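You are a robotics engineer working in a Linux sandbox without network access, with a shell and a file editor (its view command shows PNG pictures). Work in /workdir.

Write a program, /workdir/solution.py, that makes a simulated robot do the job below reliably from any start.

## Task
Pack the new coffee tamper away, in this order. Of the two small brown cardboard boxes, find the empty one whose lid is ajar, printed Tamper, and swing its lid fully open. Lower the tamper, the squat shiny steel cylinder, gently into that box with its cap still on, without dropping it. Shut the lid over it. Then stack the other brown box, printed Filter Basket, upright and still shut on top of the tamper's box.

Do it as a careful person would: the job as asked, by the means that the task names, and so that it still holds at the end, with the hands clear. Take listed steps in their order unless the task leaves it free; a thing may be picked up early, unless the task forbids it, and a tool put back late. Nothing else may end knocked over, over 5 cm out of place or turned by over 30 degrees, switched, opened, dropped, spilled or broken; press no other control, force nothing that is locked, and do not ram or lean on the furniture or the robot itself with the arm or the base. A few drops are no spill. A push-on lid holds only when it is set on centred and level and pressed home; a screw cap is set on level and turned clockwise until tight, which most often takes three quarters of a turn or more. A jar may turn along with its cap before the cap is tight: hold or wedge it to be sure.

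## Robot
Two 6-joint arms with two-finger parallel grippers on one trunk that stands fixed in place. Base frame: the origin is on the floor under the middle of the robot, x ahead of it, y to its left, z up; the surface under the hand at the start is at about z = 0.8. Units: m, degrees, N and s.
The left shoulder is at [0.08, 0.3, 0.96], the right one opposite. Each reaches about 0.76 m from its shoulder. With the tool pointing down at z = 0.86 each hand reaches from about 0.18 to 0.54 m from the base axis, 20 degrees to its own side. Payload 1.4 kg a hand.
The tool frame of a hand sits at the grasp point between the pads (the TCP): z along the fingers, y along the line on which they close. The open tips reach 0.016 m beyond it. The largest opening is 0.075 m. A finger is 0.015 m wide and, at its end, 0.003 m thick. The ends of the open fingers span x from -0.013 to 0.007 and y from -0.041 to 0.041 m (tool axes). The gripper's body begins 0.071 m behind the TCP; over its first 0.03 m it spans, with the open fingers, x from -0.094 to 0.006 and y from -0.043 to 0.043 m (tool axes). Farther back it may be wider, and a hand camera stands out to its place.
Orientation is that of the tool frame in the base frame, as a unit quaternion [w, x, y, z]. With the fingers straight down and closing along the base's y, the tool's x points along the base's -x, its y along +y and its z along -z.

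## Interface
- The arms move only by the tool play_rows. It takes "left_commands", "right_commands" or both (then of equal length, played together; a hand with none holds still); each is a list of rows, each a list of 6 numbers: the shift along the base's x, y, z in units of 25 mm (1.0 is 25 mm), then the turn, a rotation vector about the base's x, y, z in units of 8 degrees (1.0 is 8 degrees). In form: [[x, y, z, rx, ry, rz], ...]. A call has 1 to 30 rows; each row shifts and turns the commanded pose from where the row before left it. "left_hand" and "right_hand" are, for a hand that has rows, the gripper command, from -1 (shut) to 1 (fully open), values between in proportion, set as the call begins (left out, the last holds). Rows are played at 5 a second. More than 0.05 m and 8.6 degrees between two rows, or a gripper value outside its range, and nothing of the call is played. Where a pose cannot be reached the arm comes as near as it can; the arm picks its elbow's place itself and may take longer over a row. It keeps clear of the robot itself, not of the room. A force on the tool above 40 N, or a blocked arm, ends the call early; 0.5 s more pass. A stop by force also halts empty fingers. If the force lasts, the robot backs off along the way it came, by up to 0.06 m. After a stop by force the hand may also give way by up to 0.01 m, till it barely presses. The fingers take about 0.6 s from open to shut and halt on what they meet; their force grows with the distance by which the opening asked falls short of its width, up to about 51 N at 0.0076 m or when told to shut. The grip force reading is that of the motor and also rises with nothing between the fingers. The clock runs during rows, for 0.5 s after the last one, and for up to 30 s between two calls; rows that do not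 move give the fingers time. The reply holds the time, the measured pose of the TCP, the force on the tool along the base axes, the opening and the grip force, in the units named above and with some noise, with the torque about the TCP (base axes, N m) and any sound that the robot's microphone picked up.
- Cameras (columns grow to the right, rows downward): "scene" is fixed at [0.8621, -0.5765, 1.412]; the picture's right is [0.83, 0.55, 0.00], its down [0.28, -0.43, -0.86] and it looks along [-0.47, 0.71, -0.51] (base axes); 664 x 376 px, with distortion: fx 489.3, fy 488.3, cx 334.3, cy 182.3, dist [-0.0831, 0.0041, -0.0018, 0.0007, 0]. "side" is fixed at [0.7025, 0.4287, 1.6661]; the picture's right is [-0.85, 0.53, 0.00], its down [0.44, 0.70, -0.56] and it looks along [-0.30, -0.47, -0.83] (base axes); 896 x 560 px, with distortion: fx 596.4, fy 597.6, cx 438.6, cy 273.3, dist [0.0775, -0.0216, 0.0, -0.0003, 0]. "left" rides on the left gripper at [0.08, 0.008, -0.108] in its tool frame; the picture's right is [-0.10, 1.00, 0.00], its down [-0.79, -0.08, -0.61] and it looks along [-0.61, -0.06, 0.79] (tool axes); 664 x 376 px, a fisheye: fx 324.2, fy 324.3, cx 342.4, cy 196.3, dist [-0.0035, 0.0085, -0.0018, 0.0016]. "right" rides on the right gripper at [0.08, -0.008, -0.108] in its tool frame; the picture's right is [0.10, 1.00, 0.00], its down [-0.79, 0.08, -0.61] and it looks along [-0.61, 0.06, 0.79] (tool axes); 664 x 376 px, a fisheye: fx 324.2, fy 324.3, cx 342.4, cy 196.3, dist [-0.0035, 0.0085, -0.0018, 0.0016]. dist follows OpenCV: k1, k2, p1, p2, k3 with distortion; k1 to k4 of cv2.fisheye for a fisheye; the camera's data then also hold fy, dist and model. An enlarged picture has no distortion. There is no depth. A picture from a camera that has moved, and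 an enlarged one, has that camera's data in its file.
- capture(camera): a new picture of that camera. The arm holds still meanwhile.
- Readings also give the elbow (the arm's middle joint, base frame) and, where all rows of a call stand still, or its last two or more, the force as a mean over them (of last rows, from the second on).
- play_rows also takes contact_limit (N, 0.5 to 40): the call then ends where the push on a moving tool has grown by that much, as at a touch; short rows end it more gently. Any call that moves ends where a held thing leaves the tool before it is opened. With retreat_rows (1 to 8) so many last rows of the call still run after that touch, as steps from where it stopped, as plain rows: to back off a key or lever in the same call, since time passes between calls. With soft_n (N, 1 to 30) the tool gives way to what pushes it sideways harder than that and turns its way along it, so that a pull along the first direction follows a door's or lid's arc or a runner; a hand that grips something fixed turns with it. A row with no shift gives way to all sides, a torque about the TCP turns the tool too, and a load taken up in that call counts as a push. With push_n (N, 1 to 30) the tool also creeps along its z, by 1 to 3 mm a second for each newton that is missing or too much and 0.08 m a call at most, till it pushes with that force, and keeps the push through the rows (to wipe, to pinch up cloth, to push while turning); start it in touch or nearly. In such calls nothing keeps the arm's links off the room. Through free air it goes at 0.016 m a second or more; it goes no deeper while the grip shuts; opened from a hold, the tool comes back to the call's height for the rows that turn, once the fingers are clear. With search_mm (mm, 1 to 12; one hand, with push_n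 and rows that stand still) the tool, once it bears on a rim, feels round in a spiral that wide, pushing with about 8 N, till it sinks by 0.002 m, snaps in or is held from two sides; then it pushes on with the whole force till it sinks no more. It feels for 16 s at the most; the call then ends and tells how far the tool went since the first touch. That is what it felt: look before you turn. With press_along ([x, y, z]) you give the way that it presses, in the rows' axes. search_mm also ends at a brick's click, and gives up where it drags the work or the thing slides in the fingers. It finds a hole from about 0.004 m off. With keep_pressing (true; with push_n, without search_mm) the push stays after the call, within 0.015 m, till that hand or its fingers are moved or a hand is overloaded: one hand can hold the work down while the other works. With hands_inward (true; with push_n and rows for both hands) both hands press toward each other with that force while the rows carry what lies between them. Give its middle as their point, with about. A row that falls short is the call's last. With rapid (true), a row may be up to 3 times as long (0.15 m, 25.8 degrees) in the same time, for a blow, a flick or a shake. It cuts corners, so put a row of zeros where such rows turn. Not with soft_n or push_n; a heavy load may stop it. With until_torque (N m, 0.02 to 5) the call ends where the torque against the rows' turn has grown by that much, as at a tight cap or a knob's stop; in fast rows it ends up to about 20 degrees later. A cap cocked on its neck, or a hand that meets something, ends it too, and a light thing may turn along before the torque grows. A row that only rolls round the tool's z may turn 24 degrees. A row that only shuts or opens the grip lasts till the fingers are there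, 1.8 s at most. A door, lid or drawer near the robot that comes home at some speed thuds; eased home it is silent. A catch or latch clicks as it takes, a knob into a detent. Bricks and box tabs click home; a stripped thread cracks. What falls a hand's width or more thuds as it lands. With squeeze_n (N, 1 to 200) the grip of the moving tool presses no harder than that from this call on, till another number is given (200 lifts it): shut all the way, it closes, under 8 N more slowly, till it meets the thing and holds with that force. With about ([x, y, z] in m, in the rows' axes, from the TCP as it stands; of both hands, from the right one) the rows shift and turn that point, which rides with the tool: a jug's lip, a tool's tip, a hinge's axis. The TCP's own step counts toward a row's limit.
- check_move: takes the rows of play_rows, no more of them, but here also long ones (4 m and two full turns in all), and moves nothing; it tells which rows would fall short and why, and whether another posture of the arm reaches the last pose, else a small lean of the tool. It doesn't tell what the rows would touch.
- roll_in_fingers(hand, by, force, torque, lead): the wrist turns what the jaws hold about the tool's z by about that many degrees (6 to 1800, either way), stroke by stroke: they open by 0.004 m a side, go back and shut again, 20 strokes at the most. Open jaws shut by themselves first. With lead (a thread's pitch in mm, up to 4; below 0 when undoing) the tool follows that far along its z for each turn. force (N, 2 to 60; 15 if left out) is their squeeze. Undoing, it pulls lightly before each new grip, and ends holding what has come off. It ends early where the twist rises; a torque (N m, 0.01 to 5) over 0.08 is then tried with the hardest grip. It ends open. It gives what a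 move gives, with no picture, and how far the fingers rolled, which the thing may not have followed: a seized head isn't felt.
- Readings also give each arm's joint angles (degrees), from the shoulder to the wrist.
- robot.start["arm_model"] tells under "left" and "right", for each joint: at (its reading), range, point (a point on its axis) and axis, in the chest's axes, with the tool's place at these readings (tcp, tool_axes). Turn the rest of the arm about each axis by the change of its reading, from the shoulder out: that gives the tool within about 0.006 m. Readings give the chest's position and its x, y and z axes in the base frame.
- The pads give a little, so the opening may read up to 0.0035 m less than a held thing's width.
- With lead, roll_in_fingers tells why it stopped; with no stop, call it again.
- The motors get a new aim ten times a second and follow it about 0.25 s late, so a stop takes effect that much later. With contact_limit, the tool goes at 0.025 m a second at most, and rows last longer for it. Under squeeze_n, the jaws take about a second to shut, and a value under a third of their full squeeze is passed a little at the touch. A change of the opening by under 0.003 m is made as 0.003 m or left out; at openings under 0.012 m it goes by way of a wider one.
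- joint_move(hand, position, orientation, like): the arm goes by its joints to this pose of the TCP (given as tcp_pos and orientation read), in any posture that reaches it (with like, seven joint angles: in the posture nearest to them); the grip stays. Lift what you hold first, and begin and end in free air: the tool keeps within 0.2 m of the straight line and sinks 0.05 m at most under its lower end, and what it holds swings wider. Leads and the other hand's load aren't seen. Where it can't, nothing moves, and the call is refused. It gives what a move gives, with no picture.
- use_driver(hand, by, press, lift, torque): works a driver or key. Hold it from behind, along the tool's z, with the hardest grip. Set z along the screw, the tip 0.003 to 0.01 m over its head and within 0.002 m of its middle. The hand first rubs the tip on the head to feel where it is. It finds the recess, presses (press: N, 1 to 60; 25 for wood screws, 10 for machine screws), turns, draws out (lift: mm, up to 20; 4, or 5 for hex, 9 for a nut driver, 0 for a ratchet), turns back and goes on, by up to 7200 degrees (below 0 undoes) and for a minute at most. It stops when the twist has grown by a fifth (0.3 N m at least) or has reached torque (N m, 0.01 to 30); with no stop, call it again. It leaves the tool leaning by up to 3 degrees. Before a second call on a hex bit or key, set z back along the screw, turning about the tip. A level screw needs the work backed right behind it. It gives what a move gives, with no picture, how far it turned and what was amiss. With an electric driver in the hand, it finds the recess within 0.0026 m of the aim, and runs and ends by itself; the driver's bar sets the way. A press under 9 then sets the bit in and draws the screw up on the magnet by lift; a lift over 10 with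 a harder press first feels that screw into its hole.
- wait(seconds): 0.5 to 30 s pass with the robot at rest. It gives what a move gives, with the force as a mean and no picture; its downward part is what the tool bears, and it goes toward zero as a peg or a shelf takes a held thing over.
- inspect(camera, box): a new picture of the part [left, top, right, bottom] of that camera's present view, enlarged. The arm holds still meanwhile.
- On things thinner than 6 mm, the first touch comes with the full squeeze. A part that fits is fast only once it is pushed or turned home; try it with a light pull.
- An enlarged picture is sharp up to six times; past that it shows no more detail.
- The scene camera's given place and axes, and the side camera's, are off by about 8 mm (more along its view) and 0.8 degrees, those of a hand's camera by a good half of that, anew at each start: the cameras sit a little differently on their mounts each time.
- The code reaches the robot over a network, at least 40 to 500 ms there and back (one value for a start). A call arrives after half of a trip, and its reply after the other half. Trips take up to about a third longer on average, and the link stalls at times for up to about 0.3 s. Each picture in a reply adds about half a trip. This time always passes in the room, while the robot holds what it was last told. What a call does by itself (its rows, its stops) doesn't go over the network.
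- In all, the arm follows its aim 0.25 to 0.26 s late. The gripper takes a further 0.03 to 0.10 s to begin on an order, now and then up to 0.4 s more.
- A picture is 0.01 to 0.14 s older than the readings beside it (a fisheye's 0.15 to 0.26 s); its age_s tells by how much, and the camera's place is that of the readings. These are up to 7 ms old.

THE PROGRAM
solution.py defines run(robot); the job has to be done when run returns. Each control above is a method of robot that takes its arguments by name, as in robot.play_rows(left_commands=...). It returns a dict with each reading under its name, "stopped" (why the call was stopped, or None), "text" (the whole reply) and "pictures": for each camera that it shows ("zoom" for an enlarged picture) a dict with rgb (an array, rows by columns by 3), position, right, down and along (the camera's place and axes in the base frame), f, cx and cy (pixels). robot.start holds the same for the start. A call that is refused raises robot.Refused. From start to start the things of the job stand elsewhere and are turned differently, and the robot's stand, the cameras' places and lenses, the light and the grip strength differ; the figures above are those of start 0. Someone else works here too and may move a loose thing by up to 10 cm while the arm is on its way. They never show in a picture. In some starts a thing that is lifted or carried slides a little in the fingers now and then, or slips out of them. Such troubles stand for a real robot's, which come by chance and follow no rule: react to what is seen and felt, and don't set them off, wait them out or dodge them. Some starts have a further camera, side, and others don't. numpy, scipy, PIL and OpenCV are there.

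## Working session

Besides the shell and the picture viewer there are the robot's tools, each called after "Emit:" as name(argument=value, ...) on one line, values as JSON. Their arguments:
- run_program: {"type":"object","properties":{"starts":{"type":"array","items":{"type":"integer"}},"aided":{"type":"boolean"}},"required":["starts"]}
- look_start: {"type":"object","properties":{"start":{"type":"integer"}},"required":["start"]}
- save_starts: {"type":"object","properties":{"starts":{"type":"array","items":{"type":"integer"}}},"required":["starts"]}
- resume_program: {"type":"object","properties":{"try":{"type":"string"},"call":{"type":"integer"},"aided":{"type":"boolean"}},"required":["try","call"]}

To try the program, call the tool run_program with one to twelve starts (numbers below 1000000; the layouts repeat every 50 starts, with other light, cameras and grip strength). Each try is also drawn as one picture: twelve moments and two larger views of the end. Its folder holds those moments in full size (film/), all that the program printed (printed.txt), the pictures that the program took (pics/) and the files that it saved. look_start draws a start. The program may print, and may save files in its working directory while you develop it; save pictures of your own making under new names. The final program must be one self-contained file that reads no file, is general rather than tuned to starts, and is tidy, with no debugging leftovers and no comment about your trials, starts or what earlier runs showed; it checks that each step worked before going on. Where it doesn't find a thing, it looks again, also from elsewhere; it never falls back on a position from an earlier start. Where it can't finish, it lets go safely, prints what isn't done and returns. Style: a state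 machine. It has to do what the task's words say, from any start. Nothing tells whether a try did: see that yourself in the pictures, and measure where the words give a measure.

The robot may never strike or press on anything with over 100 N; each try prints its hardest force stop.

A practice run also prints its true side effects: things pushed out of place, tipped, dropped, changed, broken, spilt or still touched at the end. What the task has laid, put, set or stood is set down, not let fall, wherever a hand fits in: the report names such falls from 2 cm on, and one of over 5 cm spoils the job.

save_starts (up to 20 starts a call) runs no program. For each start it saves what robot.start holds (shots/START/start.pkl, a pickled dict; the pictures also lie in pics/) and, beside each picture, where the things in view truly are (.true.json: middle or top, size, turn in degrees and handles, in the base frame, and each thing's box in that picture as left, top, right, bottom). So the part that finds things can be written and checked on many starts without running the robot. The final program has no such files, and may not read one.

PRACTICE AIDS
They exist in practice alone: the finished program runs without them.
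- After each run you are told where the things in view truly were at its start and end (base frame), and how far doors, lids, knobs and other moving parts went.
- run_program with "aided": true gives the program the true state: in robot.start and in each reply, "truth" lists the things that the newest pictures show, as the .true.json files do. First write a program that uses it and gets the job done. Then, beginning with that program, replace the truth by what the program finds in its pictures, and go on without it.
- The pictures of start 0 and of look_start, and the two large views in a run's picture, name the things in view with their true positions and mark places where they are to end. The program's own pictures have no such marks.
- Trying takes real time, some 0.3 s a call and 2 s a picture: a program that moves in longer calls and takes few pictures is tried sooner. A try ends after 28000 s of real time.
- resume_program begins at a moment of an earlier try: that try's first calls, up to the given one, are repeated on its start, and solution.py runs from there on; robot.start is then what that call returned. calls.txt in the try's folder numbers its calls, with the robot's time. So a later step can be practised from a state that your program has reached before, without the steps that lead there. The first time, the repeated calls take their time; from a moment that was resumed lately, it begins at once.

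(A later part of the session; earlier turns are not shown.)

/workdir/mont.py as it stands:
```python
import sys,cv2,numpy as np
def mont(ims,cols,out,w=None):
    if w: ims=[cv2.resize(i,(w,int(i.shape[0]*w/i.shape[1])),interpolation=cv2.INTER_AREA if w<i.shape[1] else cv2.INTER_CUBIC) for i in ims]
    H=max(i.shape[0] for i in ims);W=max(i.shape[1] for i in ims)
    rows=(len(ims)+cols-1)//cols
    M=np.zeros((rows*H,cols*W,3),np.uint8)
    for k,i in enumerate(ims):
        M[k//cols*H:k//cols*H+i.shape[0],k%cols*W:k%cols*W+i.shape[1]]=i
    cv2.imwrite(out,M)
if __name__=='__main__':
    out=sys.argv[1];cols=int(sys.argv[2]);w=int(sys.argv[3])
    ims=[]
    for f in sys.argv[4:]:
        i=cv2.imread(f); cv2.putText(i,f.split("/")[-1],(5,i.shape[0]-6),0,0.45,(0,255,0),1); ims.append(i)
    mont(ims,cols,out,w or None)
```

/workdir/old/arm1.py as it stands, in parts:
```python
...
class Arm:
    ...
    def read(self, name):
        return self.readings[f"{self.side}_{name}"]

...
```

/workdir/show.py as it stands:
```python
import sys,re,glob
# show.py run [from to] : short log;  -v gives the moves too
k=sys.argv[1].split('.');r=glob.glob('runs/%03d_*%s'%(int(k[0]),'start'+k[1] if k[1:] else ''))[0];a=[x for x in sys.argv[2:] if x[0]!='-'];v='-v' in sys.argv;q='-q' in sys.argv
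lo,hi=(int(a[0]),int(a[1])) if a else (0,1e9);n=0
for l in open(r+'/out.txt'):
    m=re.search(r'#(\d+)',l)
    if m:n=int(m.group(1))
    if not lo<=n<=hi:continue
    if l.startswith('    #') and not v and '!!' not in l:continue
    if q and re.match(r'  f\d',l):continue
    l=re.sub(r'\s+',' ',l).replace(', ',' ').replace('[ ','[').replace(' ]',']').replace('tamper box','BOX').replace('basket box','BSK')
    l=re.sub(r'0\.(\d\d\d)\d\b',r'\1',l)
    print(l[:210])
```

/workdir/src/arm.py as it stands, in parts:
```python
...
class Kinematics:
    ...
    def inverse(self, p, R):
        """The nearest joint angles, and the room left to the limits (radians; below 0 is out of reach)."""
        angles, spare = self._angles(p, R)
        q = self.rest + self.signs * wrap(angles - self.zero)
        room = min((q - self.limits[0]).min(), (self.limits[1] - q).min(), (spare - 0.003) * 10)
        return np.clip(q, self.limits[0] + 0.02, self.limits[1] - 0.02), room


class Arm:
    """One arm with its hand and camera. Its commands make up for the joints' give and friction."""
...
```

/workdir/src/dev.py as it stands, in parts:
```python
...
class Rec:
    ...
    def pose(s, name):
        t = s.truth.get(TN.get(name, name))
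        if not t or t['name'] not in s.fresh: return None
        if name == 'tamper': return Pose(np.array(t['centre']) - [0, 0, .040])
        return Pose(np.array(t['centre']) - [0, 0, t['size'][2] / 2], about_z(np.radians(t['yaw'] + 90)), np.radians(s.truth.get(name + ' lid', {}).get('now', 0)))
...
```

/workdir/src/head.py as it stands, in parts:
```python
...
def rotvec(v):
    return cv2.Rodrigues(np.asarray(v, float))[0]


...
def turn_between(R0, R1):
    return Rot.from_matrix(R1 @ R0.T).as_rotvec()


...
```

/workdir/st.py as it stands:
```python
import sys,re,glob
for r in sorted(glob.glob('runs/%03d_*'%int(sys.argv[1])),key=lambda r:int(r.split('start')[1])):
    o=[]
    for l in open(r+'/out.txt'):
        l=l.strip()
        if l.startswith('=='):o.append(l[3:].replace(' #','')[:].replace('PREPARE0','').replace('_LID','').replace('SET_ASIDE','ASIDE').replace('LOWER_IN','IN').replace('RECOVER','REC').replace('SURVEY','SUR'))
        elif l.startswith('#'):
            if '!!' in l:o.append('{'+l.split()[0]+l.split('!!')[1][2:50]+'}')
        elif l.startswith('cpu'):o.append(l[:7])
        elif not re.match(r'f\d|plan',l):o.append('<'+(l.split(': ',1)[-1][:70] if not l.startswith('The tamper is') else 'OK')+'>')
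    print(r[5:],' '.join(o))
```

```bash
cd /workdir && python3 st.py 17; python3 show.py 17.2 30 100 -v | cut -c1-190
```

```text
017_start0  SUR6 OPEN21 <the lid is not fully open> REC52 SUR56 OPEN71 <the tamper box isn't where it was last seen> REC74 SUR78 OPEN93 <the tamper box isn't where it was last seen> REC95 SUR99 OPEN112 <the tamper box isn't where it was last seen> GIVE_UP114 <open the tamper's box; lower the tamper into it; shut its lid; stack t> REC114 cpu 142
017_start1  SUR6 OPEN12 PICK31 ASIDE52 PICK64 IN76 SHUT103 {#117'heard: thud']} PICK121 {#132'stopped in row 3 (left hand): the arm was block} <the left arm stopped in row 3 (left hand): the arm was blocked (hand o> REC132 SUR136 PICK141 <the basket box has moved> REC149 SUR153 PICK158 <the basket box has moved> REC168 SUR172 PICK177 ASIDE206 PICK222 STACK241 <the tamper box isn't where it was last seen> GIVE_UP259 <stack the basket box on it.> REC259 cpu 35 
017_start2  SUR6 OPEN13 PICK36 <the tamper isn't where it was last seen> REC38 SUR42 PICK49 {#71'stopped in row 8 (left hand): the arm was block} <the left arm stopped in row 8 (left hand): the arm was blocked; the co> REC71 SUR73 ASIDE78 OPEN92 <the tamper box isn't where it was last seen> REC99 SUR103 PICK111 IN125 SHUT173 {#192'heard: thud', 'stops so far: 1']} PICK196 STACK213 <the tamper box isn't where it was last seen> GIVE_UP231 <stack the basket box on it.> REC231 cpu 63 
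 #30 t59 l n8 [0.538 013 0.935] lag [0.5 0. -1.] F [12.2 -6.3 1.9] op 0.075 0.0 | B[590 23 834]/0 L85.1 [751 58 845]/180 
 #31 t62 l n7 [513 005 938] lag [-1.3 0.3 -0.3] F [6.2 -2.4 1.7] op 0.075 0.1 | B[590 23 834]/0 L107.8 [751 58 845]/180 
 #32 t64 l n8 [487 -000 925] lag [1.1 -0.5 0.4] F [5.7 -3.1 1.0] op 0.075 0.1 | B[590 23 834]/0 L133.9 [751 58 845]/180 
 #33 t66 l n6 [471 -005 908] lag [0.3 0.2 -0.1] F [3.6 -1.7 0.5] op 0.075 0.0 | B[589 22 835]/2 L150.0 [751 58 845]/180 
 #34 t68 l n3 [0.482 -002 916] lag [0.2 -0. -3.] F [-4.7 2.0 -1.6] op 0.075 0.0 | B[589 22 834]/0 L150.0 [751 58 845]/180 
 #35 t70 l n7 [469 024 962] lag [-1. 0.2 4.9] F [-0.1 0.5 -2.5] op 0.075 0.0 | B[589 22 834]/0 L150.0 [751 58 845]/180 
 f13 #36 fit BOX [592.7 20.1 799.4] yaw 18.1 tilt [-0.3 0.8] lid 150.6 m0.75 s0.75 v0.71 ERR [3.4 -1. -0.6] y0.1 l0.6 
== PICK #36 
 plan ('left' 69 (0.054 -0.003 0.3) -34 'cost 15.9' [0.51 0.16 0.8] 'turn' 16) 
 #37 t76 l n15 [676 073 918] lag [1. 0.2 -6.3] F [-2.1 0.3 1.6] op 0.075 0.0 | B[589 22 834]/0 L150.0 [751 58 845]/180 
 f14 #38 fit tamper [755. 58.5 805.3] yaw 0.0 tilt [1.4 -0.8] lid 0.0 m0.42 s0.42 v0.73 ERR [5.4 -0.3 0.3] y0.0 l0.0 
PICK: the tamper isn't where it was last seen 
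== RECOVER #38 
 #39 t79 l n7 [675 073 920] lag [0.4 0.2 -1.9] F [2.2 -0.4 -1.3] op 0.075 0.1 | B[589 22 834]/0 L150.0 [751 58 845]/180 
 #40 t81 l n4 [675 073 920] lag [0.4 0.2 -2.] F [3.6 -2.0 -1.6] op 0.075 0.1 | B[589 22 834]/0 L150.0 [751 58 845]/180 
 #41 t84 l n9 [635 0.098 951] lag [1.1 1. 1.6] F [5.0 -1.5 -0.3] op 0.075 0.0 | B[589 22 834]/0 L150.0 [751 58 845]/180 
 #42 t89 l n20 [269 322 996] lag [-1. -1.2 -6.4] F [2.1 0.1 1.8] op 0.075 0.1 | B[589 22 834]/0 L150.0 [751 58 845]/180 
== SURVEY #42 
 f15 #44 rec BOX [845.4 48.5 798.1] yaw -110.0 tilt [0.5 -0.8] lid 155.5 m0.12 s0.31 v1.00 ERR [256.9 25.6 -1.9] y-38.0 l5.5 
 f16 #44 rec BSK [854.1 46. 789.2] yaw 45.5 tilt [-2.6 2.3] lid 0.0 m0.13 s0.37 v1.00 ERR [228.3 -273.6 -11.] y2.5 l0.0 
 f17 #45 rec BOX [614.4 306.3 803.9] yaw -46.5 tilt [0.3 2.3] lid 119.5 m0.64 s0.69 v1.00 ERR [25.8 286.6 3.8] y25.5 l-30.5 
 f18 #45 rec BSK [614.5 303. 800.2] yaw 43.6 tilt [-0. 0.2] lid 0.0 m0.79 s0.85 v1.00 ERR [-8.5 -18.9 0.2] y0.6 l0.0 
 f19 #46 rec BOX [268.1 313.4 797.9] yaw -0.1 tilt [0.7 -0.2] lid 150.2 m0.00 s0.19 v0.90 ERR [-320.2 291.2 -2.1] y-18.1 l0.2 
 f20 #46 rec BSK [269. 316.9 801.9] yaw 1.4 tilt [-0. -0.] lid 0.0 m0.00 s0.28 v0.97 ERR [-354.1 -5.1 1.9] y-41.6 l0.0 
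 f21 #47 rec BOX [580.6 3.1 803.4] yaw 17.4 tilt [0.5 0.6] lid 151.3 m0.69 s0.78 v1.00 ERR [-7.9 -18.3 3.4] y-0.6 l1.3 
 f22 #47 rec BSK [581. -16.9 788.2] yaw 17.8 tilt [-1. -0.] lid 0.0 m0.60 s0.68 v1.00 ERR [-43. -338.9 -11.8] y-25.2 l0.0 
 f23 #48 rec tamper [743.4 30.4 797.9] yaw -0.0 tilt [0.4 -0.6] lid 0.0 m0.80 s0.80 v1.00 ERR [-7.2 -28.3 -7.1] y-0.0 l0.0 
== PICK #49 
 plan ('left' 67 (0.054 -0.003 0.3) -22 'cost 14.3' [0.51 0.12 0.8] 'turn' 0) 
 #50 t112 l n23 [670 058 914] lag [0.3 0.4 0.7] F [-1.5 0.9 1.9] op 0.075 0.0 | B[589 22 834]/0 L150.0 [751 58 845]/180 
 f24 #51 fit tamper [755.2 53.6 804.9] yaw -0.0 tilt [1.5 -0.3] lid 0.0 m0.54 s0.54 v0.85 ERR [5.8 -4.7 -0.1] y-0.0 l0.0 
 plan ('left' 69 (0.054 -0.003 0.3) -19 'cost 14.5' [0.51 0.12 0.8] 'turn' -2) 
 #52 t114 l n3 [680 081 915] lag [0.8 -1.8 3.7] F [2.4 -0.4 -0.4] op 0.075 0.1 | B[589 22 834]/0 L150.0 [751 58 845]/180 
 f25 #53 fit tamper [756. 58. 806.3] yaw -0.0 tilt [0.5 -0.2] lid 0.0 m0.47 s0.47 v0.85 ERR [5.6 -0.1 1.3] y-0.0 l0.0 
 #54 t118 l n8 [716 070 898] lag [-0.3 1.4 -3.4] F [-6.4 2.4 0.4] op 0.075 0.0 | B[589 22 834]/0 L150.0 [751 58 845]/180 
 f26 #55 fit tamper [757. 57.2 805.] yaw 0.0 tilt [1.7 -0.8] lid 0.0 m0.58 s0.58 v0.82 ERR [7.8 -1.6 -0.] y0.0 l0.0 
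 #56 t122 l n8 [0.75 060 870] lag [-0.4 -0.7 -0.2] F [-10.9 3.6 1.3] op 0.075 0.0 | B[589 22 834]/0 L150.0 [751 58 845]/180 
 f27 #57 fit tamper [754.5 58.2 805.3] yaw 0.0 tilt [2.1 -1.6] lid -0.0 m0.55 s0.55 v1.00 ERR [5.8 -1.5 0.2] y0.0 l-0.0 
 #58 t124 l n2 [748 058 872] lag [-0.8 0.8 -1.8] F [-8.8 4.2 0.2] op 0.075 0.1 | B[589 22 834]/0 L150.0 [751 58 845]/180 
 #59 t125 l n3 [747 058 872] lag [0. 0.8 -1.6] F [-8.0 2.6 0.1] op 0.075 0.0 | B[589 22 834]/0 L150.0 [751 58 845]/180 
 #60 t127 l n3 [747 0.059 868] lag [0.4 0.4 2.5] F [-5.0 2.3 2.2] op 0.075 0.1 | B[589 22 834]/0 L150.0 [751 58 845]/180 
 #61 t129 l n3 [748 058 868] lag [-0.4 0.5 1.4] F [-7.3 2.4 1.0] op 0.075 0.0 | B[589 22 834]/0 L150.0 [751 58 845]/180 
 #62 t130 l n3 [748 059 868] lag [0.1 0.1 -0.] F [-6.4 3.4 0.7] op 0.075 0.0 | B[589 22 834]/0 L150.0 [751 58 845]/180 
 #63 t132 l n3 [747 060 864] lag [1.3 -1. 4.4] F [-4.3 1.7 -0.1] op 0.075 0.0 | B[589 22 834]/0 L150.0 [751 58 845]/180 
 #64 t134 l n3 [746 0.061 866] lag [1. -0.9 3.6] F [7.1 -1.8 -1.7] op 0.075 0.1 | B[589 22 834]/0 L150.0 [751 58 845]/180 
 f28 #65 fit tamper [753.8 54.9 807.3] yaw -0.0 tilt [1.1 -0.3] lid -0.0 m0.59 s0.59 v1.00 ERR [4. -3.3 2.3] y-0.0 l-0.0 
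 #66 t136 l n2 [747 058 873] lag [-1.5 -0.2 -0.6] F [9.5 -2.8 -1.8] op 0.075 0.2 | B[589 22 834]/0 L150.0 [751 58 845]/180 
 #67 t138 l n3 [746 057 872] lag [0.3 0.1 0.5] F [4.0 -1.4 -0.9] op 0.075 0.1 | B[589 22 834]/0 L150.0 [751 58 845]/180 
 f29 #68 fit tamper [754.1 56.2 806.4] yaw -0.0 tilt [2.4 -1.] lid -0.0 m0.57 s0.57 v1.00 ERR [5.6 -2.8 1.4] y-0.0 l-0.0 
 #69 t141 l n7 [746 057 0.873] lag [-1. 0.6 -0.5] F [0.8 -0.2 -0.7] op 048 50.0 | B[589 22 834]/0 L150.0 [751 58 845]/180 
 f30 #70 fit tamper [754.6 55.7 807.] yaw -0.0 tilt [0.1 0.1] lid -0.0 m0.52 s0.52 v0.89 ERR [4.7 -2.3 2.] y-0.0 l-0.0 
 #71 t145 l n8 [744 058 872] lag [1.8 -1. 3.3] F [-1.0 -0.8 0.0] op 048 49.6 | B[589 22 834]/0 L150.0 [748 58 845]/180 !! ['stopped in row 8 (left hand): the arm was blocked; the commanded p
PICK: the left arm stopped in row 8 (left hand): the arm was blocked; the commanded pose is now the measured one 
== RECOVER #71 
 #72 t149 l n14 [0.719 067 887] lag [25.9 -8.7 68.5] F [7.4 -3.1 -6.3] op 048 50.4 | B[589 22 834]/0 L150.0 [718 68 857]/171 
 f31 #73 fit tamper [717.3 68. 820.9] yaw 0.1 tilt [9.4 -3.1] lid 0.0 m0.47 s0.47 v0.90 ERR [9.1 -3.2 3.] y0.0 l0.0 
== SURVEY #73 
 f32 #75 rec BOX [853.3 42.7 809.] yaw -68.1 tilt [0.5 -0.1] lid 153.0 m0.11 s0.19 v1.00 ERR [264.9 20.5 9.] y3.9 l3.0 
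 f33 #75 rec BSK [853.5 41. 782.5] yaw 45.5 tilt [-1.3 1.5] lid 0.0 m0.14 s0.36 v1.00 ERR [229.1 -279.5 -17.5] y2.5 l0.0 
 f34 #76 rec BOX [614.5 307.2 804.3] yaw 133.2 tilt [0.5 1.4] lid 58.5 m0.64 s0.69 v1.00 ERR [26. 286.6 4.3] y25.2 l-91.5 
 f35 #76 rec BSK [614.4 302.8 800.1] yaw 43.6 tilt [-0. 0.2] lid 0.0 m0.80 s0.86 v1.00 ERR [-8.6 -18.9 0.1] y0.6 l0.0 
 f36 #77 rec BOX [582.4 11.1 808.] yaw -71.7 tilt [0.2 -0.7] lid 24.5 m0.65 s0.89 v0.25 ERR [-6.4 -11.7 8.] y0.3 l-125.5 
 f37 #77 rec BSK [583. 12.1 811.4] yaw 18.8 tilt [0.2 -1.6] lid 0.0 m0.73 s0.85 v0.29 ERR [-39.7 -311.5 11.4] y-24.2 l0.0 
 plan ('left' 69 (0.054 -0.003 0.3) -19 'cost 9.2' [0.43 0.0 0.8] 'turn' -20) 
== SET_ASIDE #78 
 #79 t176 l n30 [420 008 893] lag [1.6 -2.6 -2.8] F [0.8 1.2 -2.0] op 048 49.8 | B[589 22 834]/0 L150.0 [423 9 866]/179 
 #80 t177 l n1 [420 008 893] lag [1.7 -2.6 -2.7] F [-0.3 0.1 -1.3] op 048 49.6 | B[589 22 834]/0 L150.0 [423 9 866]/179 
 f38 #81 fit tamper [427.3 4.3 827.4] yaw -19.0 tilt [0.6 -0.9] lid 0.0 m0.47 s0.47 v0.88 ERR [4.9 -5.6 1.4] y-0.0 l0.0 
 #82 t181 l n7 [422 004 878] lag [-0.1 0.7 -0.5] F [0.1 -0.1 -2.8] op 048 49.8 | B[589 22 834]/0 L150.0 [424 3 852]/178 
 #83 t183 l n7 [422 004 876] lag [-0. 0.7 -0.9] F [0.3 -0.2 -2.8] op 048 50.2 | B[589 22 834]/0 L150.0 [424 3 850]/178 
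 #84 t185 l n7 [422 004 873] lag [-0. 0.9 -0.4] F [0.1 0.0 -1.0] op 048 50.1 | B[589 22 834]/0 L150.0 [424 3 847]/178 
 #85 t188 l n7 [422 004 870] lag [0.1 0.8 0.3] F [-0.3 0.0 -3.0] op 048 49.9 | B[589 22 834]/0 L150.0 [424 3 844]/178 
 #86 t190 l n7 [422 004 868] lag [-0.3 0.8 -0.7] F [-0.8 0.2 -2.2] op 048 49.8 | B[589 22 834]/0 L150.0 [424 3 842]/178 
 #87 t193 l n7 [423 003 0.868] lag [-0.7 1.6 -2.3] F [-0.8 1.1 -1.1] op 048 49.7 | B[589 22 834]/0 L150.0 [425 2 841]/178 
 #88 t195 l n7 [424 002 867] lag [-1.8 2.5 -4.7] F [-0.4 0.1 -0.7] op 048 50.2 | B[589 22 834]/0 L150.0 [427 1 842]/177 
 #89 t198 l n7 [423 001 866] lag [1.1 1.3 1.3] F [0.6 0.3 -1.3] op 048 50.0 | B[589 22 834]/0 L150.0 [427 1 841]/178 
 #90 t199 l n4 [422 0.002 865] lag [1.6 0.5 2.5] F [-0.5 -0.5 -1.7] op 0.075 0.0 | B[589 22 834]/0 L150.0 [428 0 840]/180 
 #91 t202 l n9 [371 045 915] lag [-2.1 0.9 -0.7] F [3.0 -2.0 -2.4] op 0.075 0.1 | B[589 22 834]/0 L150.0 [428 0 840]/180 
 f39 #92 fit tamper [437.6 -8.9 799.1] yaw -19.9 tilt [-0.3 1.1] lid 0.0 m0.48 s0.48 v0.76 ERR [9.3 -7.8 -0.9] y-0.0 l0.0 
== OPEN_LID #92 
 plan ('right' 'tilt 46' 'over -7' 0.075) 
 #93 t209 l n22 [266 323 988] lag [2.3 -2.1 1.5] F [0.4 -1.6 -1.2] op 0.075 0.0 | B[589 22 834]/0 L150.0 [428 0 840]/180 
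 #94 t214 r n19 [520 -021 975] lag [2.2 0.9 1.7] F [-3.6 -3.1 -1.5] op 0.075 0.1 | B[589 22 834]/0 L150.0 [428 0 840]/180 
 f40 #95 fit BOX [587.6 23.6 791.3] yaw -69.6 tilt [-2.4 -3.4] lid 3.6 m0.55 s0.55 v0.75 ERR [-3.9 -1.9 -8.9] y2.4 l-146.4 
 plan ('right' 'tilt 46' 'over -7' 0.075) 
 #96 t216 r n3 [526 -008 961] lag [-2.1 -1.4 -2.1] F [1.2 0.3 2.5] op 0.075 0.1 | B[589 22 834]/0 L150.0 [428 0 840]/180 
 f41 #97 fit BOX [587.8 21.3 793.] yaw -71.6 tilt [-0.9 -0.9] lid -0.7 m0.73 s0.73 v0.78 ERR [-2.2 -1.7 -7.] y0.4 l-150.7 
 #98 t220 r n8 [548 004 919] lag [1. 1.1 0.8] F [-2.2 -2.6 -0.4] op 0.075 0.0 | B[589 22 834]/0 L150.0 [428 0 840]/180 
 f42 #99 fit BOX [588.7 20. 793.4] yaw -74.2 tilt [0.4 0.3] lid -0.9 m0.33 s0.33 v0.85 ERR [0.1 -1.7 -6.6] y-2.2 l-150.9 
OPEN_LID: the BOX isn't where it was last seen 
== RECOVER #99 
 #100 t223 r n7 [549 003 917] lag [-0.7 1.4 1.9] F [2.5 2.4 -0.8] op 0.075 0.0 | B[589 22 834]/0 L150.0 [428 0 840]/180 
```

```bash
cd /workdir && R=runs/017_start2; python3 mont.py v/a.png 4 300 $R/fit_014.jpg $R/fit_024.jpg $R/fit_025.jpg $R/fit_026.jpg $R/fit_030.jpg $R/fit_031.jpg $R/fit_038.jpg $R/fit_039.jpg; cat > blk.py <<'E'
import pickle,glob,numpy as np,sys
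# command shift against measured shift of every call
out=[]
for r in sorted(glob.glob('runs/0*/log.pkl')):
    try: log,st=pickle.load(open(r,'rb'))
    except Exception as e: continue
    prev=st
    for i,(name,k,s,pics) in enumerate(log):
        if name=='play_rows':
            h='left' if 'left_commands' in k else 'right'
            rows=np.array(k[h+'_commands']);c=rows[:,:3].sum(0)*25;m=(np.array(s[h+'_tcp_pos'])-prev[h+'_tcp_pos'])*1000
            out.append((np.linalg.norm(c-m),r[5:-8],i+1,len(rows),c.round(),m.round(),(s.get('stopped') or '')[:50]))
        prev=s
out.sort(key=lambda o:-o[0])
for o in out[:14]:print('%.0f'%o[0],*o[1:])
print([ (o[1],o[2],round(o[0])) for o in out if o[-1]])
E
python3 blk.py
```

```text
83 017_start2 71 8 [17. -6. 80.] [-2.  1. -0.] stopped in row 8 (left hand): the arm was blocked;
78 016_start1 48 8 [21.  8. 80.] [ 2. -0.  6.] 
77 012_start0 63 8 [ 22. -11.  78.] [2. 0. 4.] 
77 017_start1 50 8 [21.  8. 79.] [ 1. -1.  6.] 
75 013_start0 42 8 [ 22. -11.  75.] [ 2. -0.  4.] 
72 016_start0 42 8 [ 23. -11.  72.] [ 1. -0.  5.] 
68 017_start2 72 14 [-12.   4.  81.] [-26.   9.  15.] 
46 010_start0 15 12 [ 0.  0. 50.] [-19.  10.   9.] 
45 017_start2 123 8 [ 17. -14.  42.] [1. 0. 2.] 
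41 017_start1 74 8 [20.  6. 39.] [-0. -0.  3.] 
41 007_start0 21 5 [-7. -5. 40.] [-0. -0.  0.] 
39 016_start0 52 7 [-11.  18. -34.] [ 1.  1. -2.] 
36 016_start0 45 27 [-233. -211.  -18.] [-223. -205.   16.] 
36 017_start2 168 7 [-18.  10. -31.] [-0.  0. -1.] 
[('017_start2', 71, 83), ('010_start0', 45, 30), ('017_start1', 132, 27), ('013_start0', 96, 11)]
```

View /workdir/v/a.png

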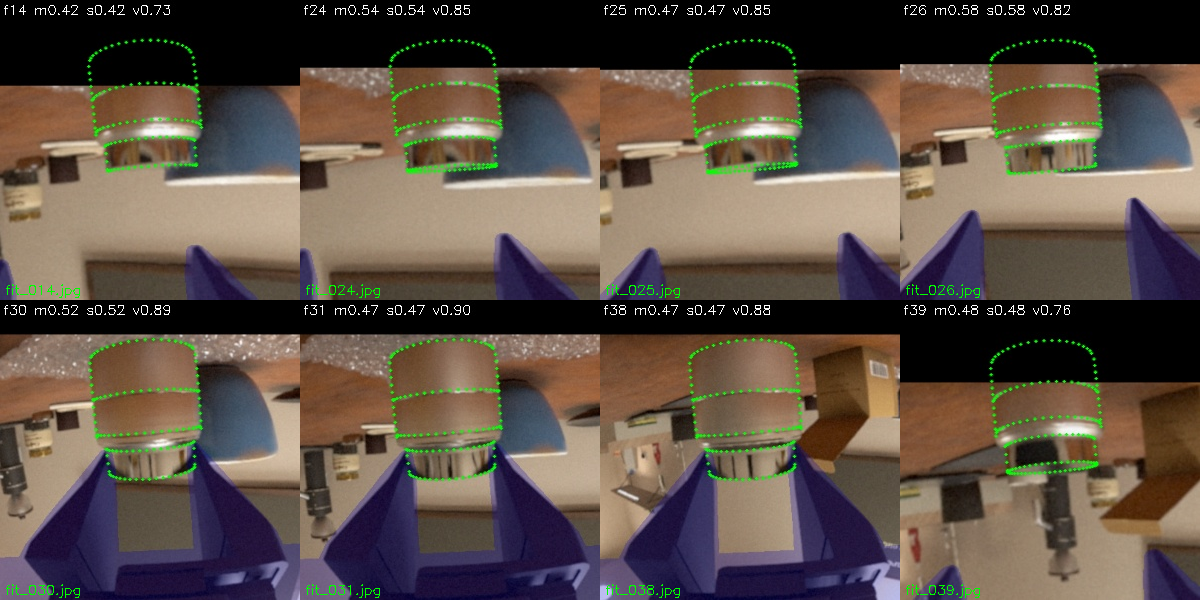

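```bash
cd /workdir && cat > blk2.py <<'E'
import pickle,glob,numpy as np,sys
for f in('head','vision','arm'):exec(open(f'src/{f}.py').read())
# integrate the command; compare with the measured pose
out=[]
for r in sorted(glob.glob('runs/01*/log.pkl')):
    try: log,st=pickle.load(open(r,'rb'))
    except Exception as e: continue
    if 'arm_model' not in st: continue
    arms={h:Arm(None,h,dict(st)) for h in('left','right')};cmd={h:arms[h].pose for h in arms}
    for i,(name,k,s,pics) in enumerate(log):
        if name=='play_rows':
            h='left' if 'left_commands' in k else 'right';a=arms[h];before=a.pose;a.readings.update(s)
            p,R=cmd[h]
            for row in np.array(k[h+'_commands']): p=p+row[:3]*.025;R=rotvec(np.radians(row[3:]*8))@R
            cmd[h]=(p,R);e=(p-a.pose[0])*1000
            dq=np.degrees(a.kin.inverse(p,R)[0]-a.kin.inverse(*a.pose)[0])
            out.append((np.linalg.norm(e),r[5:-8],i+1,e.round(),np.degrees(np.linalg.norm(turn_between(R,a.pose[1]))).round(1),dq.round(1),'mv',round(np.linalg.norm(a.pose[0]-before[0])*1000),(s.get('stopped') or '')[30:55]))
            if s.get('stopped'):cmd[h]=a.pose
out.sort(key=lambda o:-o[0])
for o in out[:12]:print('%.0f'%o[0],*o[1:])
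print()
for o in out:
    if o[-1]:print('%.0f'%o[0],*o[1:])
E
python3 blk2.py; python3 - <<'E'
import pickle
log,st=pickle.load(open('/workdir/runs/017_start2/log.pkl','rb'))
print(log[70][2]['text'][:420]);print(log[70][1])
log,st=pickle.load(open('/workdir/runs/017_start1/log.pkl','rb'))
print(log[131][2]['stopped'])
E
```

```text
103 017_start1 132 [-44.   3. -93.] 15.4 [ 0.4  4.2  2.8  8.6  2.3 -1. ] mv 8 the arm was blocked (hand
95 017_start2 71 [20. -9. 93.] 13.3 [ 0.1 -3.5 -2.6 -7.2 -0.1  0.3] mv 2 the arm was blocked; the 
82 017_start1 51 [20.  7. 79.] 11.1 [-0.1 -3.8 -2.2 -5.1 -0.1  0.2] mv 10 
79 016_start1 49 [19.  6. 77.] 10.7 [-0.1 -3.7 -2.  -5.1 -0.1 -0.2] mv 12 
77 012_start0 64 [20. -8. 74.] 10.3 [-0.2 -3.7 -2.2 -4.4 -0.1 -0. ] mv 16 
76 017_start1 131 [-30.   1. -70.] 10.7 [ 0.4  3.4  2.2  5.3  1.7 -0.6] mv 3 
74 016_start0 43 [ 20. -10.  71.] 10.0 [ 0.  -3.6 -2.3 -4.1  0.1  0.1] mv 12 
73 013_start0 43 [ 19. -11.  70.] 10.0 [ 0.1 -3.5 -1.9 -4.5 -0.  -0.1] mv 17 
71 012_start0 63 [21. -9. 67.] 9.9 [-0.1 -3.3 -1.7 -5.  -0.  -0.1] mv 4 
70 017_start1 50 [20.  7. 67.] 10.5 [-0.1 -3.1 -1.1 -6.4 -0.1  0.1] mv 6 
69 016_start1 48 [19.  6. 67.] 10.4 [-0.1 -3.5 -0.3 -6.6 -0.1 -0.1] mv 6 
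69 013_start0 42 [ 21. -12.  65.] 9.8 [ 0.1 -3.1 -1.7 -5.   0.1 -0. ] mv 4 

103 017_start1 132 [-44.   3. -93.] 15.4 [ 0.4  4.2  2.8  8.6  2.3 -1. ] mv 8 the arm was blocked (hand
95 017_start2 71 [20. -9. 93.] 13.3 [ 0.1 -3.5 -2.6 -7.2 -0.1  0.3] mv 2 the arm was blocked; the 
26 010_start0 45 [  6.  -1. -25.] 1.7 [-0.   1.6  3.4 -6.7  0.4  0.3] mv 0 the force on the tool cha
10 013_start0 96 [-0. -3. 10.] 0.9 [ 0.3 -0.6 -1.   0.8  0.2  0.1] mv 27 the held thing left the t
t: 145.2
left_tcp_pos: [0.7449, 0.0584, 0.8727]
left_orientation: [0.544, 0.14, 0.821, -0.097]
left_ft_force: [-1.0, -0.8, 0.0]
left_ft_torque: [-0.01, 0.02, 0.03]
left_opening: 0.0483
left_finger_force: 49.6
left_joint angles: [19.3, 72.6, 0.0, 38.6, 1.8, 89.6, 0.2]
left_elbow: [0.3171, 0.2099, 1.039]
right_tcp_pos: [0.2693, -0.3212, 0.9925]
right_orientation: [0.22, 0.052, 0.974, -0.009]
right_ft_force: [0.0, 0.0, 
{'left_commands': [[0.12135878449992532, -0.04295833683578332, 0.42667674204249106, -0.06436469219029792, -0.1823274581132488, -0.00016088743244683436], [0.11065371538557578, -0.039188398586318396, 0.44484343153281536, -0.06230090486350781, -0.17648017547218192, -0.0001647275505192686], [0.10818865304056402, -0.03832029270643078, 0.47543140013537766, -0.06516785677778701, -0.18463454511627278, -0.00016847571883333033], [0.11281830643278479, -0.039950689116090565, 0.509732605978721, -0.07339873321118504, -0.20802175266341083, -0.00017241538528445002], [0.08852442593239918, -0.03139526295911965, 0.45395365689993916, -0.0659187575864523, -0.18679705144701148, -0.00017622704302954007], [0.08042210592807741, -0.028541918812323708, 0.44966530814696704, -0.06591433481982321, -0.18679931178429912, -0.0001796964995822614], [0.07263874369645595, -0.025800900057220133, 0.4427543710702242, -0.06590778200706554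, -0.18679580666841195, -0.00018302845923276971], [0.0, 0.0, 0.0, 0.0, 0.0, 0.0]]}
stopped in row 3 (left hand): the arm was blocked (hand on something outside); the commanded pose is now the measured one
```

```bash
cd /workdir && python3 show.py 17.1 121 150 -v | cut -c1-170
```

```text
 f42 #121 fit BOX [619.9 -249.1 803.9] yaw 141.8 tilt [-1.5 0.2] lid -1.0 m0.78 s0.78 v0.80 ERR [3.3 -0.8 3.8] y-0.2 l-1.0 
== PICK #121 
 plan ('left' 58 (0.046 -0.016 1.0) 270 'cost 3.7' [0.43 0.0 0.8] 'turn' 0) 
 #122 t213 r n15 [268 -321 994] lag [0.5 0. -4.1] F [1.6 0.7 1.5] op 0.075 0.1 | B[615 -248 834]/0 L-0.0 [758 247 832]/0 
 #123 t218 l n19 [0.674 286 917] lag [1.7 -1.4 1.1] F [-6.1 0.0 0.0] op 0.075 0.1 | B[615 -248 834]/0 L-0.0 [758 247 832]/0 
 f43 #124 fit BSK [767.2 247.6 791.7] yaw 59.2 tilt [-1.4 -4.6] lid 0.0 m0.91 s0.91 v0.85 ERR [7.7 -4.3 -8.5] y-2.8 l0.0 
 plan ('left' 61 (0.046 -0.016 1.0) 270 'cost 6.3' [0.43 0.0 0.8] 'turn' 0) 
 #125 t220 l n3 [689 287 908] lag [0.7 0.3 0.8] F [-6.9 -0.5 -0.5] op 0.075 0.1 | B[615 -248 834]/0 L-0.0 [758 247 832]/0 
 f44 #126 fit BSK [769.5 251. 791.9] yaw 59.6 tilt [-1.4 -4.7] lid 0.0 m0.89 s0.89 v0.83 ERR [10. -1. -8.3] y-2.4 l0.0 
 #127 t223 l n8 [722 271 880] lag [-0.6 -0.2 -1.9] F [-8.8 0.5 0.3] op 0.075 0.0 | B[615 -248 834]/0 L-0.0 [758 247 832]/0 
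 f45 #128 fit BSK [766.3 249. 791.1] yaw 61.4 tilt [1.3 -6.5] lid 0.0 m0.88 s0.88 v1.00 ERR [9.6 -4.8 -9.3] y-0.6 l0.0 
 #129 t226 l n8 [758 0.253 875] lag [-10.9 -0. -24.3] F [4.4 0.4 1.6] op 0.075 0.0 | B[615 -248 834]/0 L-0.0 [758 247 832]/0 
 #130 t227 l n3 [758 252 873] lag [-9.1 0.7 -18.6] F [-6.5 0.5 4.9] op 0.075 0.0 | B[615 -248 834]/0 L-0.0 [758 247 832]/0 
 #131 t228 l n3 [758 0.25 872] lag [-8.7 2.3 -17.5] F [-1.2 0.0 6.8] op 0.075 0.0 | B[615 -248 834]/0 L-0.0 [758 247 832]/0 
 #132 t230 l n3 [763 247 877] lag [-13.8 2.1 -23.4] F [3.8 0.5 0.2] op 0.075 0.0 | B[615 -248 834]/0 L-0.0 [758 247 832]/0 !! ['stopped in row 3 (left hand): the arm was 
PICK: the left arm stopped in row 3 (left hand): the arm was blocked (hand on something outside); the commanded pose is now the measured one 
== RECOVER #132 
 #133 t232 l n7 [762 248 876] lag [0.8 -0.2 1.2] F [3.3 0.3 0.0] op 0.075 0.0 | B[615 -248 834]/0 L-0.0 [758 247 832]/0 
 #134 t233 l n4 [762 248 876] lag [0.9 -0.2 1.3] F [3.3 1.0 0.7] op 0.075 0.1 | B[615 -248 834]/0 L-0.0 [758 247 832]/0 
 #135 t236 l n9 [720 268 0.914] lag [2.1 -1. 1.2] F [7.0 -0.6 -0.3] op 0.075 0.0 | B[615 -248 834]/0 L-0.0 [758 247 832]/0 
 #136 t241 l n21 [272 323 996] lag [-3.3 -2.3 -6.3] F [2.4 0.1 1.5] op 0.075 0.1 | B[615 -248 834]/0 L-0.0 [758 247 832]/0 
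== SURVEY #136 
 f46 #138 rec BOX [770.2 -27.1 796.6] yaw 90.0 tilt [-0.9 1.1] lid -0.1 m0.19 s0.38 v1.00 ERR [154.3 222.1 -3.4] y38.0 l-0.1 
 f47 #139 rec BSK [752.8 247. 798.1] yaw 62.8 tilt [-0.3 -1.1] lid 0.0 m0.85 s0.86 v1.00 ERR [-5.5 -1.2 -1.9] y0.8 l-0.2 
 f48 #140 rec BOX [609.4 -253.9 795.7] yaw 142.4 tilt [0.2 -0.2] lid -1.2 m0.76 s0.83 v1.00 ERR [-5.4 -6.1 -4.4] y0.4 l-1.2 
== PICK #141 
 plan ('left' 58 (0.046 -0.016 1.0) 270 'cost 3.7' [0.43 0.0 0.8] 'turn' 0) 
 #142 t250 l n19 [672 283 917] lag [3. 1.8 2.1] F [-5.9 -1.4 -0.2] op 0.075 0.0 | B[615 -248 834]/0 L-0.0 [758 247 832]/0 
 f49 #143 fit BSK [767.5 247.6 792.] yaw 59.1 tilt [-1.4 -4.6] lid 0.0 m0.91 s0.91 v0.85 ERR [8. -4.3 -8.2] y-2.9 l-0.2 
 plan ('left' 61 (0.046 -0.016 1.0) 270 'cost 6.3' [0.43 0.0 0.8] 'turn' 0) 
 #144 t252 l n3 [690 0.289 910] lag [-0.6 -1. -1.4] F [-8.0 -2.3 -0.3] op 0.075 0.3 | B[615 -248 834]/0 L-0.0 [758 247 832]/0 
 f50 #145 fit BSK [769.7 251.1 792.2] yaw 60.0 tilt [-1.4 -4.6] lid 0.0 m0.90 s0.90 v0.81 ERR [10.3 -0.8 -8.1] y-2.0 l-0.2 
 #146 t255 l n8 [721 271 878] lag [0. -0.3 0.5] F [-5.9 0.5 0.4] op 0.075 0.1 | B[615 -248 834]/0 L-0.0 [758 247 832]/0 
 f51 #147 fit BSK [766.1 249.2 791.2] yaw 62.0 tilt [1.3 -6.7] lid 0.0 m0.86 s0.86 v1.00 ERR [9.5 -4.8 -9.2] y0.0 l-0.2 
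 #148 t257 l n8 [747 252 851] lag [0.2 0.3 -0.8] F [-10.0 0.6 0.1] op 0.075 0.1 | B[615 -248 834]/0 L-0.0 [778 244 832]/0 
 f52 #149 fit BSK [785.3 244. 794.6] yaw 72.9 tilt [-1.1 -4.7] lid -0.0 m0.92 s0.92 v0.81 ERR [6.1 -4.9 -5.7] y-3.1 l-0.0 
PICK: the BSK has moved 
== RECOVER #149 
 #150 t260 l n7 [747 0.252 851] lag [0.2 0.4 0.5] F [1.1 -0.6 -0.3] op 0.075 0.1 | B[615 -248 834]/0 L-0.0 [778 244 832]/0 
```

```bash
cd /workdir && R=runs/017_start1; ls $R/pics | tail -50 | tr '\n' ' '; python3 mont.py v/a.png 4 300 $R/fit_044.jpg $R/fit_045.jpg $R/fit_051.jpg $R/fit_052.jpg; python3 show.py 17.1 157 206 -v | cut -c1-150 | grep -v '^ #.* n3 '
```

```text
208_scene.json 208_scene.png 210_left.json 210_left.png 212_left.json 212_left.png 214_left.json 214_left.png 216_left.json 216_left.png 219_left.json 219_left.png 221_left.json 221_left.png 223_left.json 223_left.png 225_left.json 225_left.png 234_left.json 234_left.png 236_left.json 236_left.png 239_left.json 239_left.png 243_left.json 243_left.png 257_left.json 257_left.png 260_right.json 260_right.png 262_right.json 262_right.png 265_right.json 265_right.png 268_right.json 268_right.png 272_right.json 272_right.png 274_right.json 274_right.png 277_right.json 277_right.png 280_right.json 280_right.png 283_right.json 283_right.png 285_right.json 285_right.png 297_right.json 297_right.png  f55 #157 rec BOX [609.2 -254.2 795.4] yaw 142.4 tilt [0.3 -0.2] lid -1.2 m0.76 s0.83 v1.00 ERR [-5.5 -6.3 -4.6] y0.4 l-1.2 
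== PICK #158 
 plan ('left' 58 (0.046 -0.016 1.0) 0 'cost 4.1' [0.43 0.0 0.8] 'turn' 270) 
 #159 t277 l n20 [685 260 919] lag [2.7 2.8 0.8] F [-6.0 0.4 0.3] op 0.075 0.1 | B[615 -248 834]/0 L-0.0 [777 244 832]/0 
 f56 #160 fit BSK [784.4 246.6 792.4] yaw -16.3 tilt [-0.2 -4.8] lid 0.0 m0.89 s0.89 v0.85 ERR [7.2 -2.4 -7.8] y-3.3 l0.0 
 plan ('left' 61 (0.046 -0.016 1.0) 0 'cost 6.3' [0.43 0.0 0.8] 'turn' 270) 
 f57 #162 fit BSK [786.4 250.7 791.9] yaw -15.4 tilt [-0.4 -5.3] lid 0.0 m0.87 s0.87 v0.81 ERR [9. 1.2 -8.3] y-2.4 l0.0 
 #163 t282 l n8 [733 260 876] lag [0.8 -3. 1.8] F [-7.6 0.7 -0.1] op 0.075 0.1 | B[615 -248 834]/0 L-0.0 [777 244 832]/0 
 f58 #164 fit BSK [782.7 248. 791.8] yaw -11.8 tilt [2. -6.4] lid 0.0 m0.90 s0.90 v1.00 ERR [7.8 -2.6 -8.6] y1.2 l0.0 
 #165 t284 l n8 [764 246 854] lag [-2.1 -0.4 -3.6] F [-5.7 1.2 0.5] op 0.075 0.1 | B[615 -248 834]/0 L-0.0 [804 245 832]/0 
 f59 #168 fit BSK [808.5 243.2 798.7] yaw -6.2 tilt [-5.5 -2.2] lid 0.0 m0.65 s0.65 v0.89 ERR [-1.2 -4.1 -1.6] y-11.2 l0.0 
PICK: the BSK has moved 
== RECOVER #168 
 #169 t290 l n7 [761 247 845] lag [1.5 -0.5 5.7] F [-6.0 1.5 0.6] op 0.075 0.0 | B[615 -248 834]/0 L-0.0 [804 245 832]/0 
 #170 t291 l n4 [761 247 845] lag [1.4 -0.4 5.6] F [-5.5 0.6 0.6] op 0.075 0.1 | B[615 -248 834]/0 L-0.0 [804 245 832]/0 
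 #171 t294 l n9 [721 252 886] lag [-0.7 0.3 1.3] F [7.2 -0.8 -1.4] op 0.075 0.1 | B[615 -248 834]/0 L-0.0 [804 245 832]/0 
 #172 t298 l n21 [269 320 997] lag [-0.2 0.5 -7.3] F [1.4 -0.5 1.4] op 0.075 0.1 | B[615 -248 834]/0 L-0.0 [804 245 832]/0 
== SURVEY #172 
 f60 #174 rec BSK [798.5 -28. 792.9] yaw 45.0 tilt [0.1 -0.1] lid 0.0 m0.16 s0.37 v1.00 ERR [-5.4 -273.1 -7.1] y40.0 l0.0 
 f61 #175 rec BSK [797.7 243.6 795.3] yaw 5.1 tilt [0.4 -1.] lid 0.0 m0.86 s0.88 v1.00 ERR [-5.9 -2.5 -4.7] y0.1 l0.0 
 f62 #176 rec BOX [609.3 -254. 795.6] yaw 142.4 tilt [0.3 -0.2] lid -1.2 m0.75 s0.83 v1.00 ERR [-5.4 -6.2 -4.4] y0.4 l-1.2 
== PICK #177 
 plan ('left' 65 (0.046 -0.016 1.0) 0 'cost 10.3' [0.43 0.0 0.8] 'turn' 270) 
 #178 t307 l n21 [706 235 905] lag [1. -1.2 2.2] F [-12.0 2.6 0.1] op 0.075 0.0 | B[615 -248 834]/0 L-0.0 [804 245 832]/0 
 f63 #179 fit BSK [808.3 250.5 792.9] yaw 3.4 tilt [1.5 -5.8] lid 0.0 m0.85 s0.85 v0.85 ERR [5.9 -0.6 -7.4] y-1.6 l0.0 
 plan None 
 #180 t310 l n10 [620 262 955] lag [-2.2 0.6 4.8] F [4.3 -0.8 -1.0] op 0.075 0.0 | B[615 -248 834]/0 L-0.0 [804 245 832]/0 
 f64 #181 fit BSK [800.4 251.4 792.5] yaw -1.4 tilt [0.5 -4.] lid 0.0 m0.78 s0.78 v1.00 ERR [-3.1 2.2 -7.7] y-6.4 l0.0 
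 plan ('left' 65 (0.046 -0.016 1.0) 0 'cost 10.8' [0.43 0.0 0.8] 'turn' 270) 
 #182 t314 l n10 [0.71 249 910] lag [0.2 -0.2 -6.3] F [-3.6 1.1 0.4] op 0.075 0.1 | B[615 -248 834]/0 L-0.0 [804 245 832]/0 
 f65 #183 fit BSK [809.7 251. 792.4] yaw 3.6 tilt [0.6 -5.5] lid 0.0 m0.83 s0.83 v0.81 ERR [6.4 0.3 -7.9] y-1.4 l0.0 
 plan None 
 #184 t317 l n10 [619 0.263 956] lag [-0.8 0.4 3.2] F [5.5 -0.9 -0.4] op 0.075 0.1 | B[615 -248 834]/0 L-0.0 [804 245 832]/0 
 f66 #185 fit BSK [800.6 251.5 792.3] yaw -1.1 tilt [0.5 -3.9] lid 0.0 m0.76 s0.76 v1.00 ERR [-2.9 2.4 -7.9] y-6.1 l0.0 
 plan ('left' 63 (0.046 -0.016 1.0) 0 'cost 20.8' [0.43 0.0 0.8] 'turn' 270) 
 #186 t320 l n9 [710 250 0.911] lag [0.9 -1.5 -4.] F [-5.2 0.3 0.9] op 0.075 0.0 | B[615 -248 834]/0 L-0.0 [804 245 832]/0 
 f67 #187 fit BSK [809.3 250.4 792.2] yaw 3.0 tilt [0.8 -5.6] lid 0.0 m0.84 s0.84 v0.83 ERR [6.1 -0.5 -8.1] y-2.0 l0.0 
 plan None 
 #188 t323 l n9 [619 259 956] lag [-0.8 3.9 3.2] F [4.2 -0.3 0.6] op 0.075 0.0 | B[615 -248 834]/0 L-0.0 [804 245 832]/0 
 f68 #189 fit BSK [800.9 252.2 792.6] yaw -0.7 tilt [0.5 -4.5] lid 0.0 m0.81 s0.81 v1.00 ERR [-2.5 2.4 -7.5] y-5.7 l0.0 
 plan ('left' 65 (0.046 -0.016 1.0) 0 'cost 10.9' [0.43 0.0 0.8] 'turn' 270) 
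 #190 t327 l n10 [707 0.251 906] lag [3.3 -2.4 -2.1] F [-5.2 1.2 -0.1] op 0.075 0.0 | B[615 -248 834]/0 L-0.0 [804 245 832]/0 
 f69 #191 fit BSK [808.6 250.9 792.3] yaw 3.6 tilt [0.7 -5.9] lid 0.0 m0.84 s0.84 v0.84 ERR [5.3 -0.3 -8.1] y-1.4 l0.0 
 #192 t330 l n9 [756 0.241 877] lag [-1.5 -1. -2.] F [-7.6 1.5 0.4] op 0.075 0.1 | B[615 -248 834]/0 L-0.0 [804 245 832]/0 
 f70 #193 fit BSK [804.8 250. 793.8] yaw 6.9 tilt [3.2 -5.4] lid -0.0 m0.78 s0.78 v1.00 ERR [4.2 -0.7 -6.6] y1.9 l-0.0 
 #194 t332 l n7 [0.776 242 846] lag [9.5 -0.8 5.5] F [7.9 -0.5 -2.1] op 0.075 0.0 | B[615 -248 834]/0 L-0.0 [803 247 832]/0 
 f71 #201 fit BSK [808.7 248.5 797.4] yaw 3.4 tilt [-1.9 -5.7] lid -0.0 m0.78 s0.78 v0.79 ERR [3.7 -4.5 -3.] y-1.6 l-0.0 
 #202 t343 l n7 [784 240 0.853] lag [1.2 0.9 -0.7] F [-0.1 -0.1 0.4] op 068 10.2 | B[615 -248 834]/0 L-0.0 [803 247 832]/0 
 f72 #203 fit BSK [804. 247.4 795.6] yaw 4.6 tilt [3.1 -5.7] lid -0.0 m0.78 s0.78 v0.79 ERR [4.2 -5.6 -4.8] y-0.4 l-0.7 
 #204 t345 l n8 [783 241 864] lag [0.5 -0.3 -8.8] F [3.5 -0.8 -1.1] op 068 10.6 | B[615 -248 834]/0 L-0.0 [802 247 843]/0 
 #205 t347 l n6 [780 241 880] lag [2.9 -0.3 6.4] F [13.1 -1.4 -2.3] op 068 11.2 | B[615 -248 834]/0 L-0.0 [799 248 858]/0 
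 f73 #206 fit BSK [800.1 248.6 822.2] yaw 4.8 tilt [3.8 -5.8] lid 0.0 m0.77 s0.77 v0.79 ERR [5.1 -5.4 -4.2] y-0.2 l-0.7 
== SET_ASIDE #206 
```

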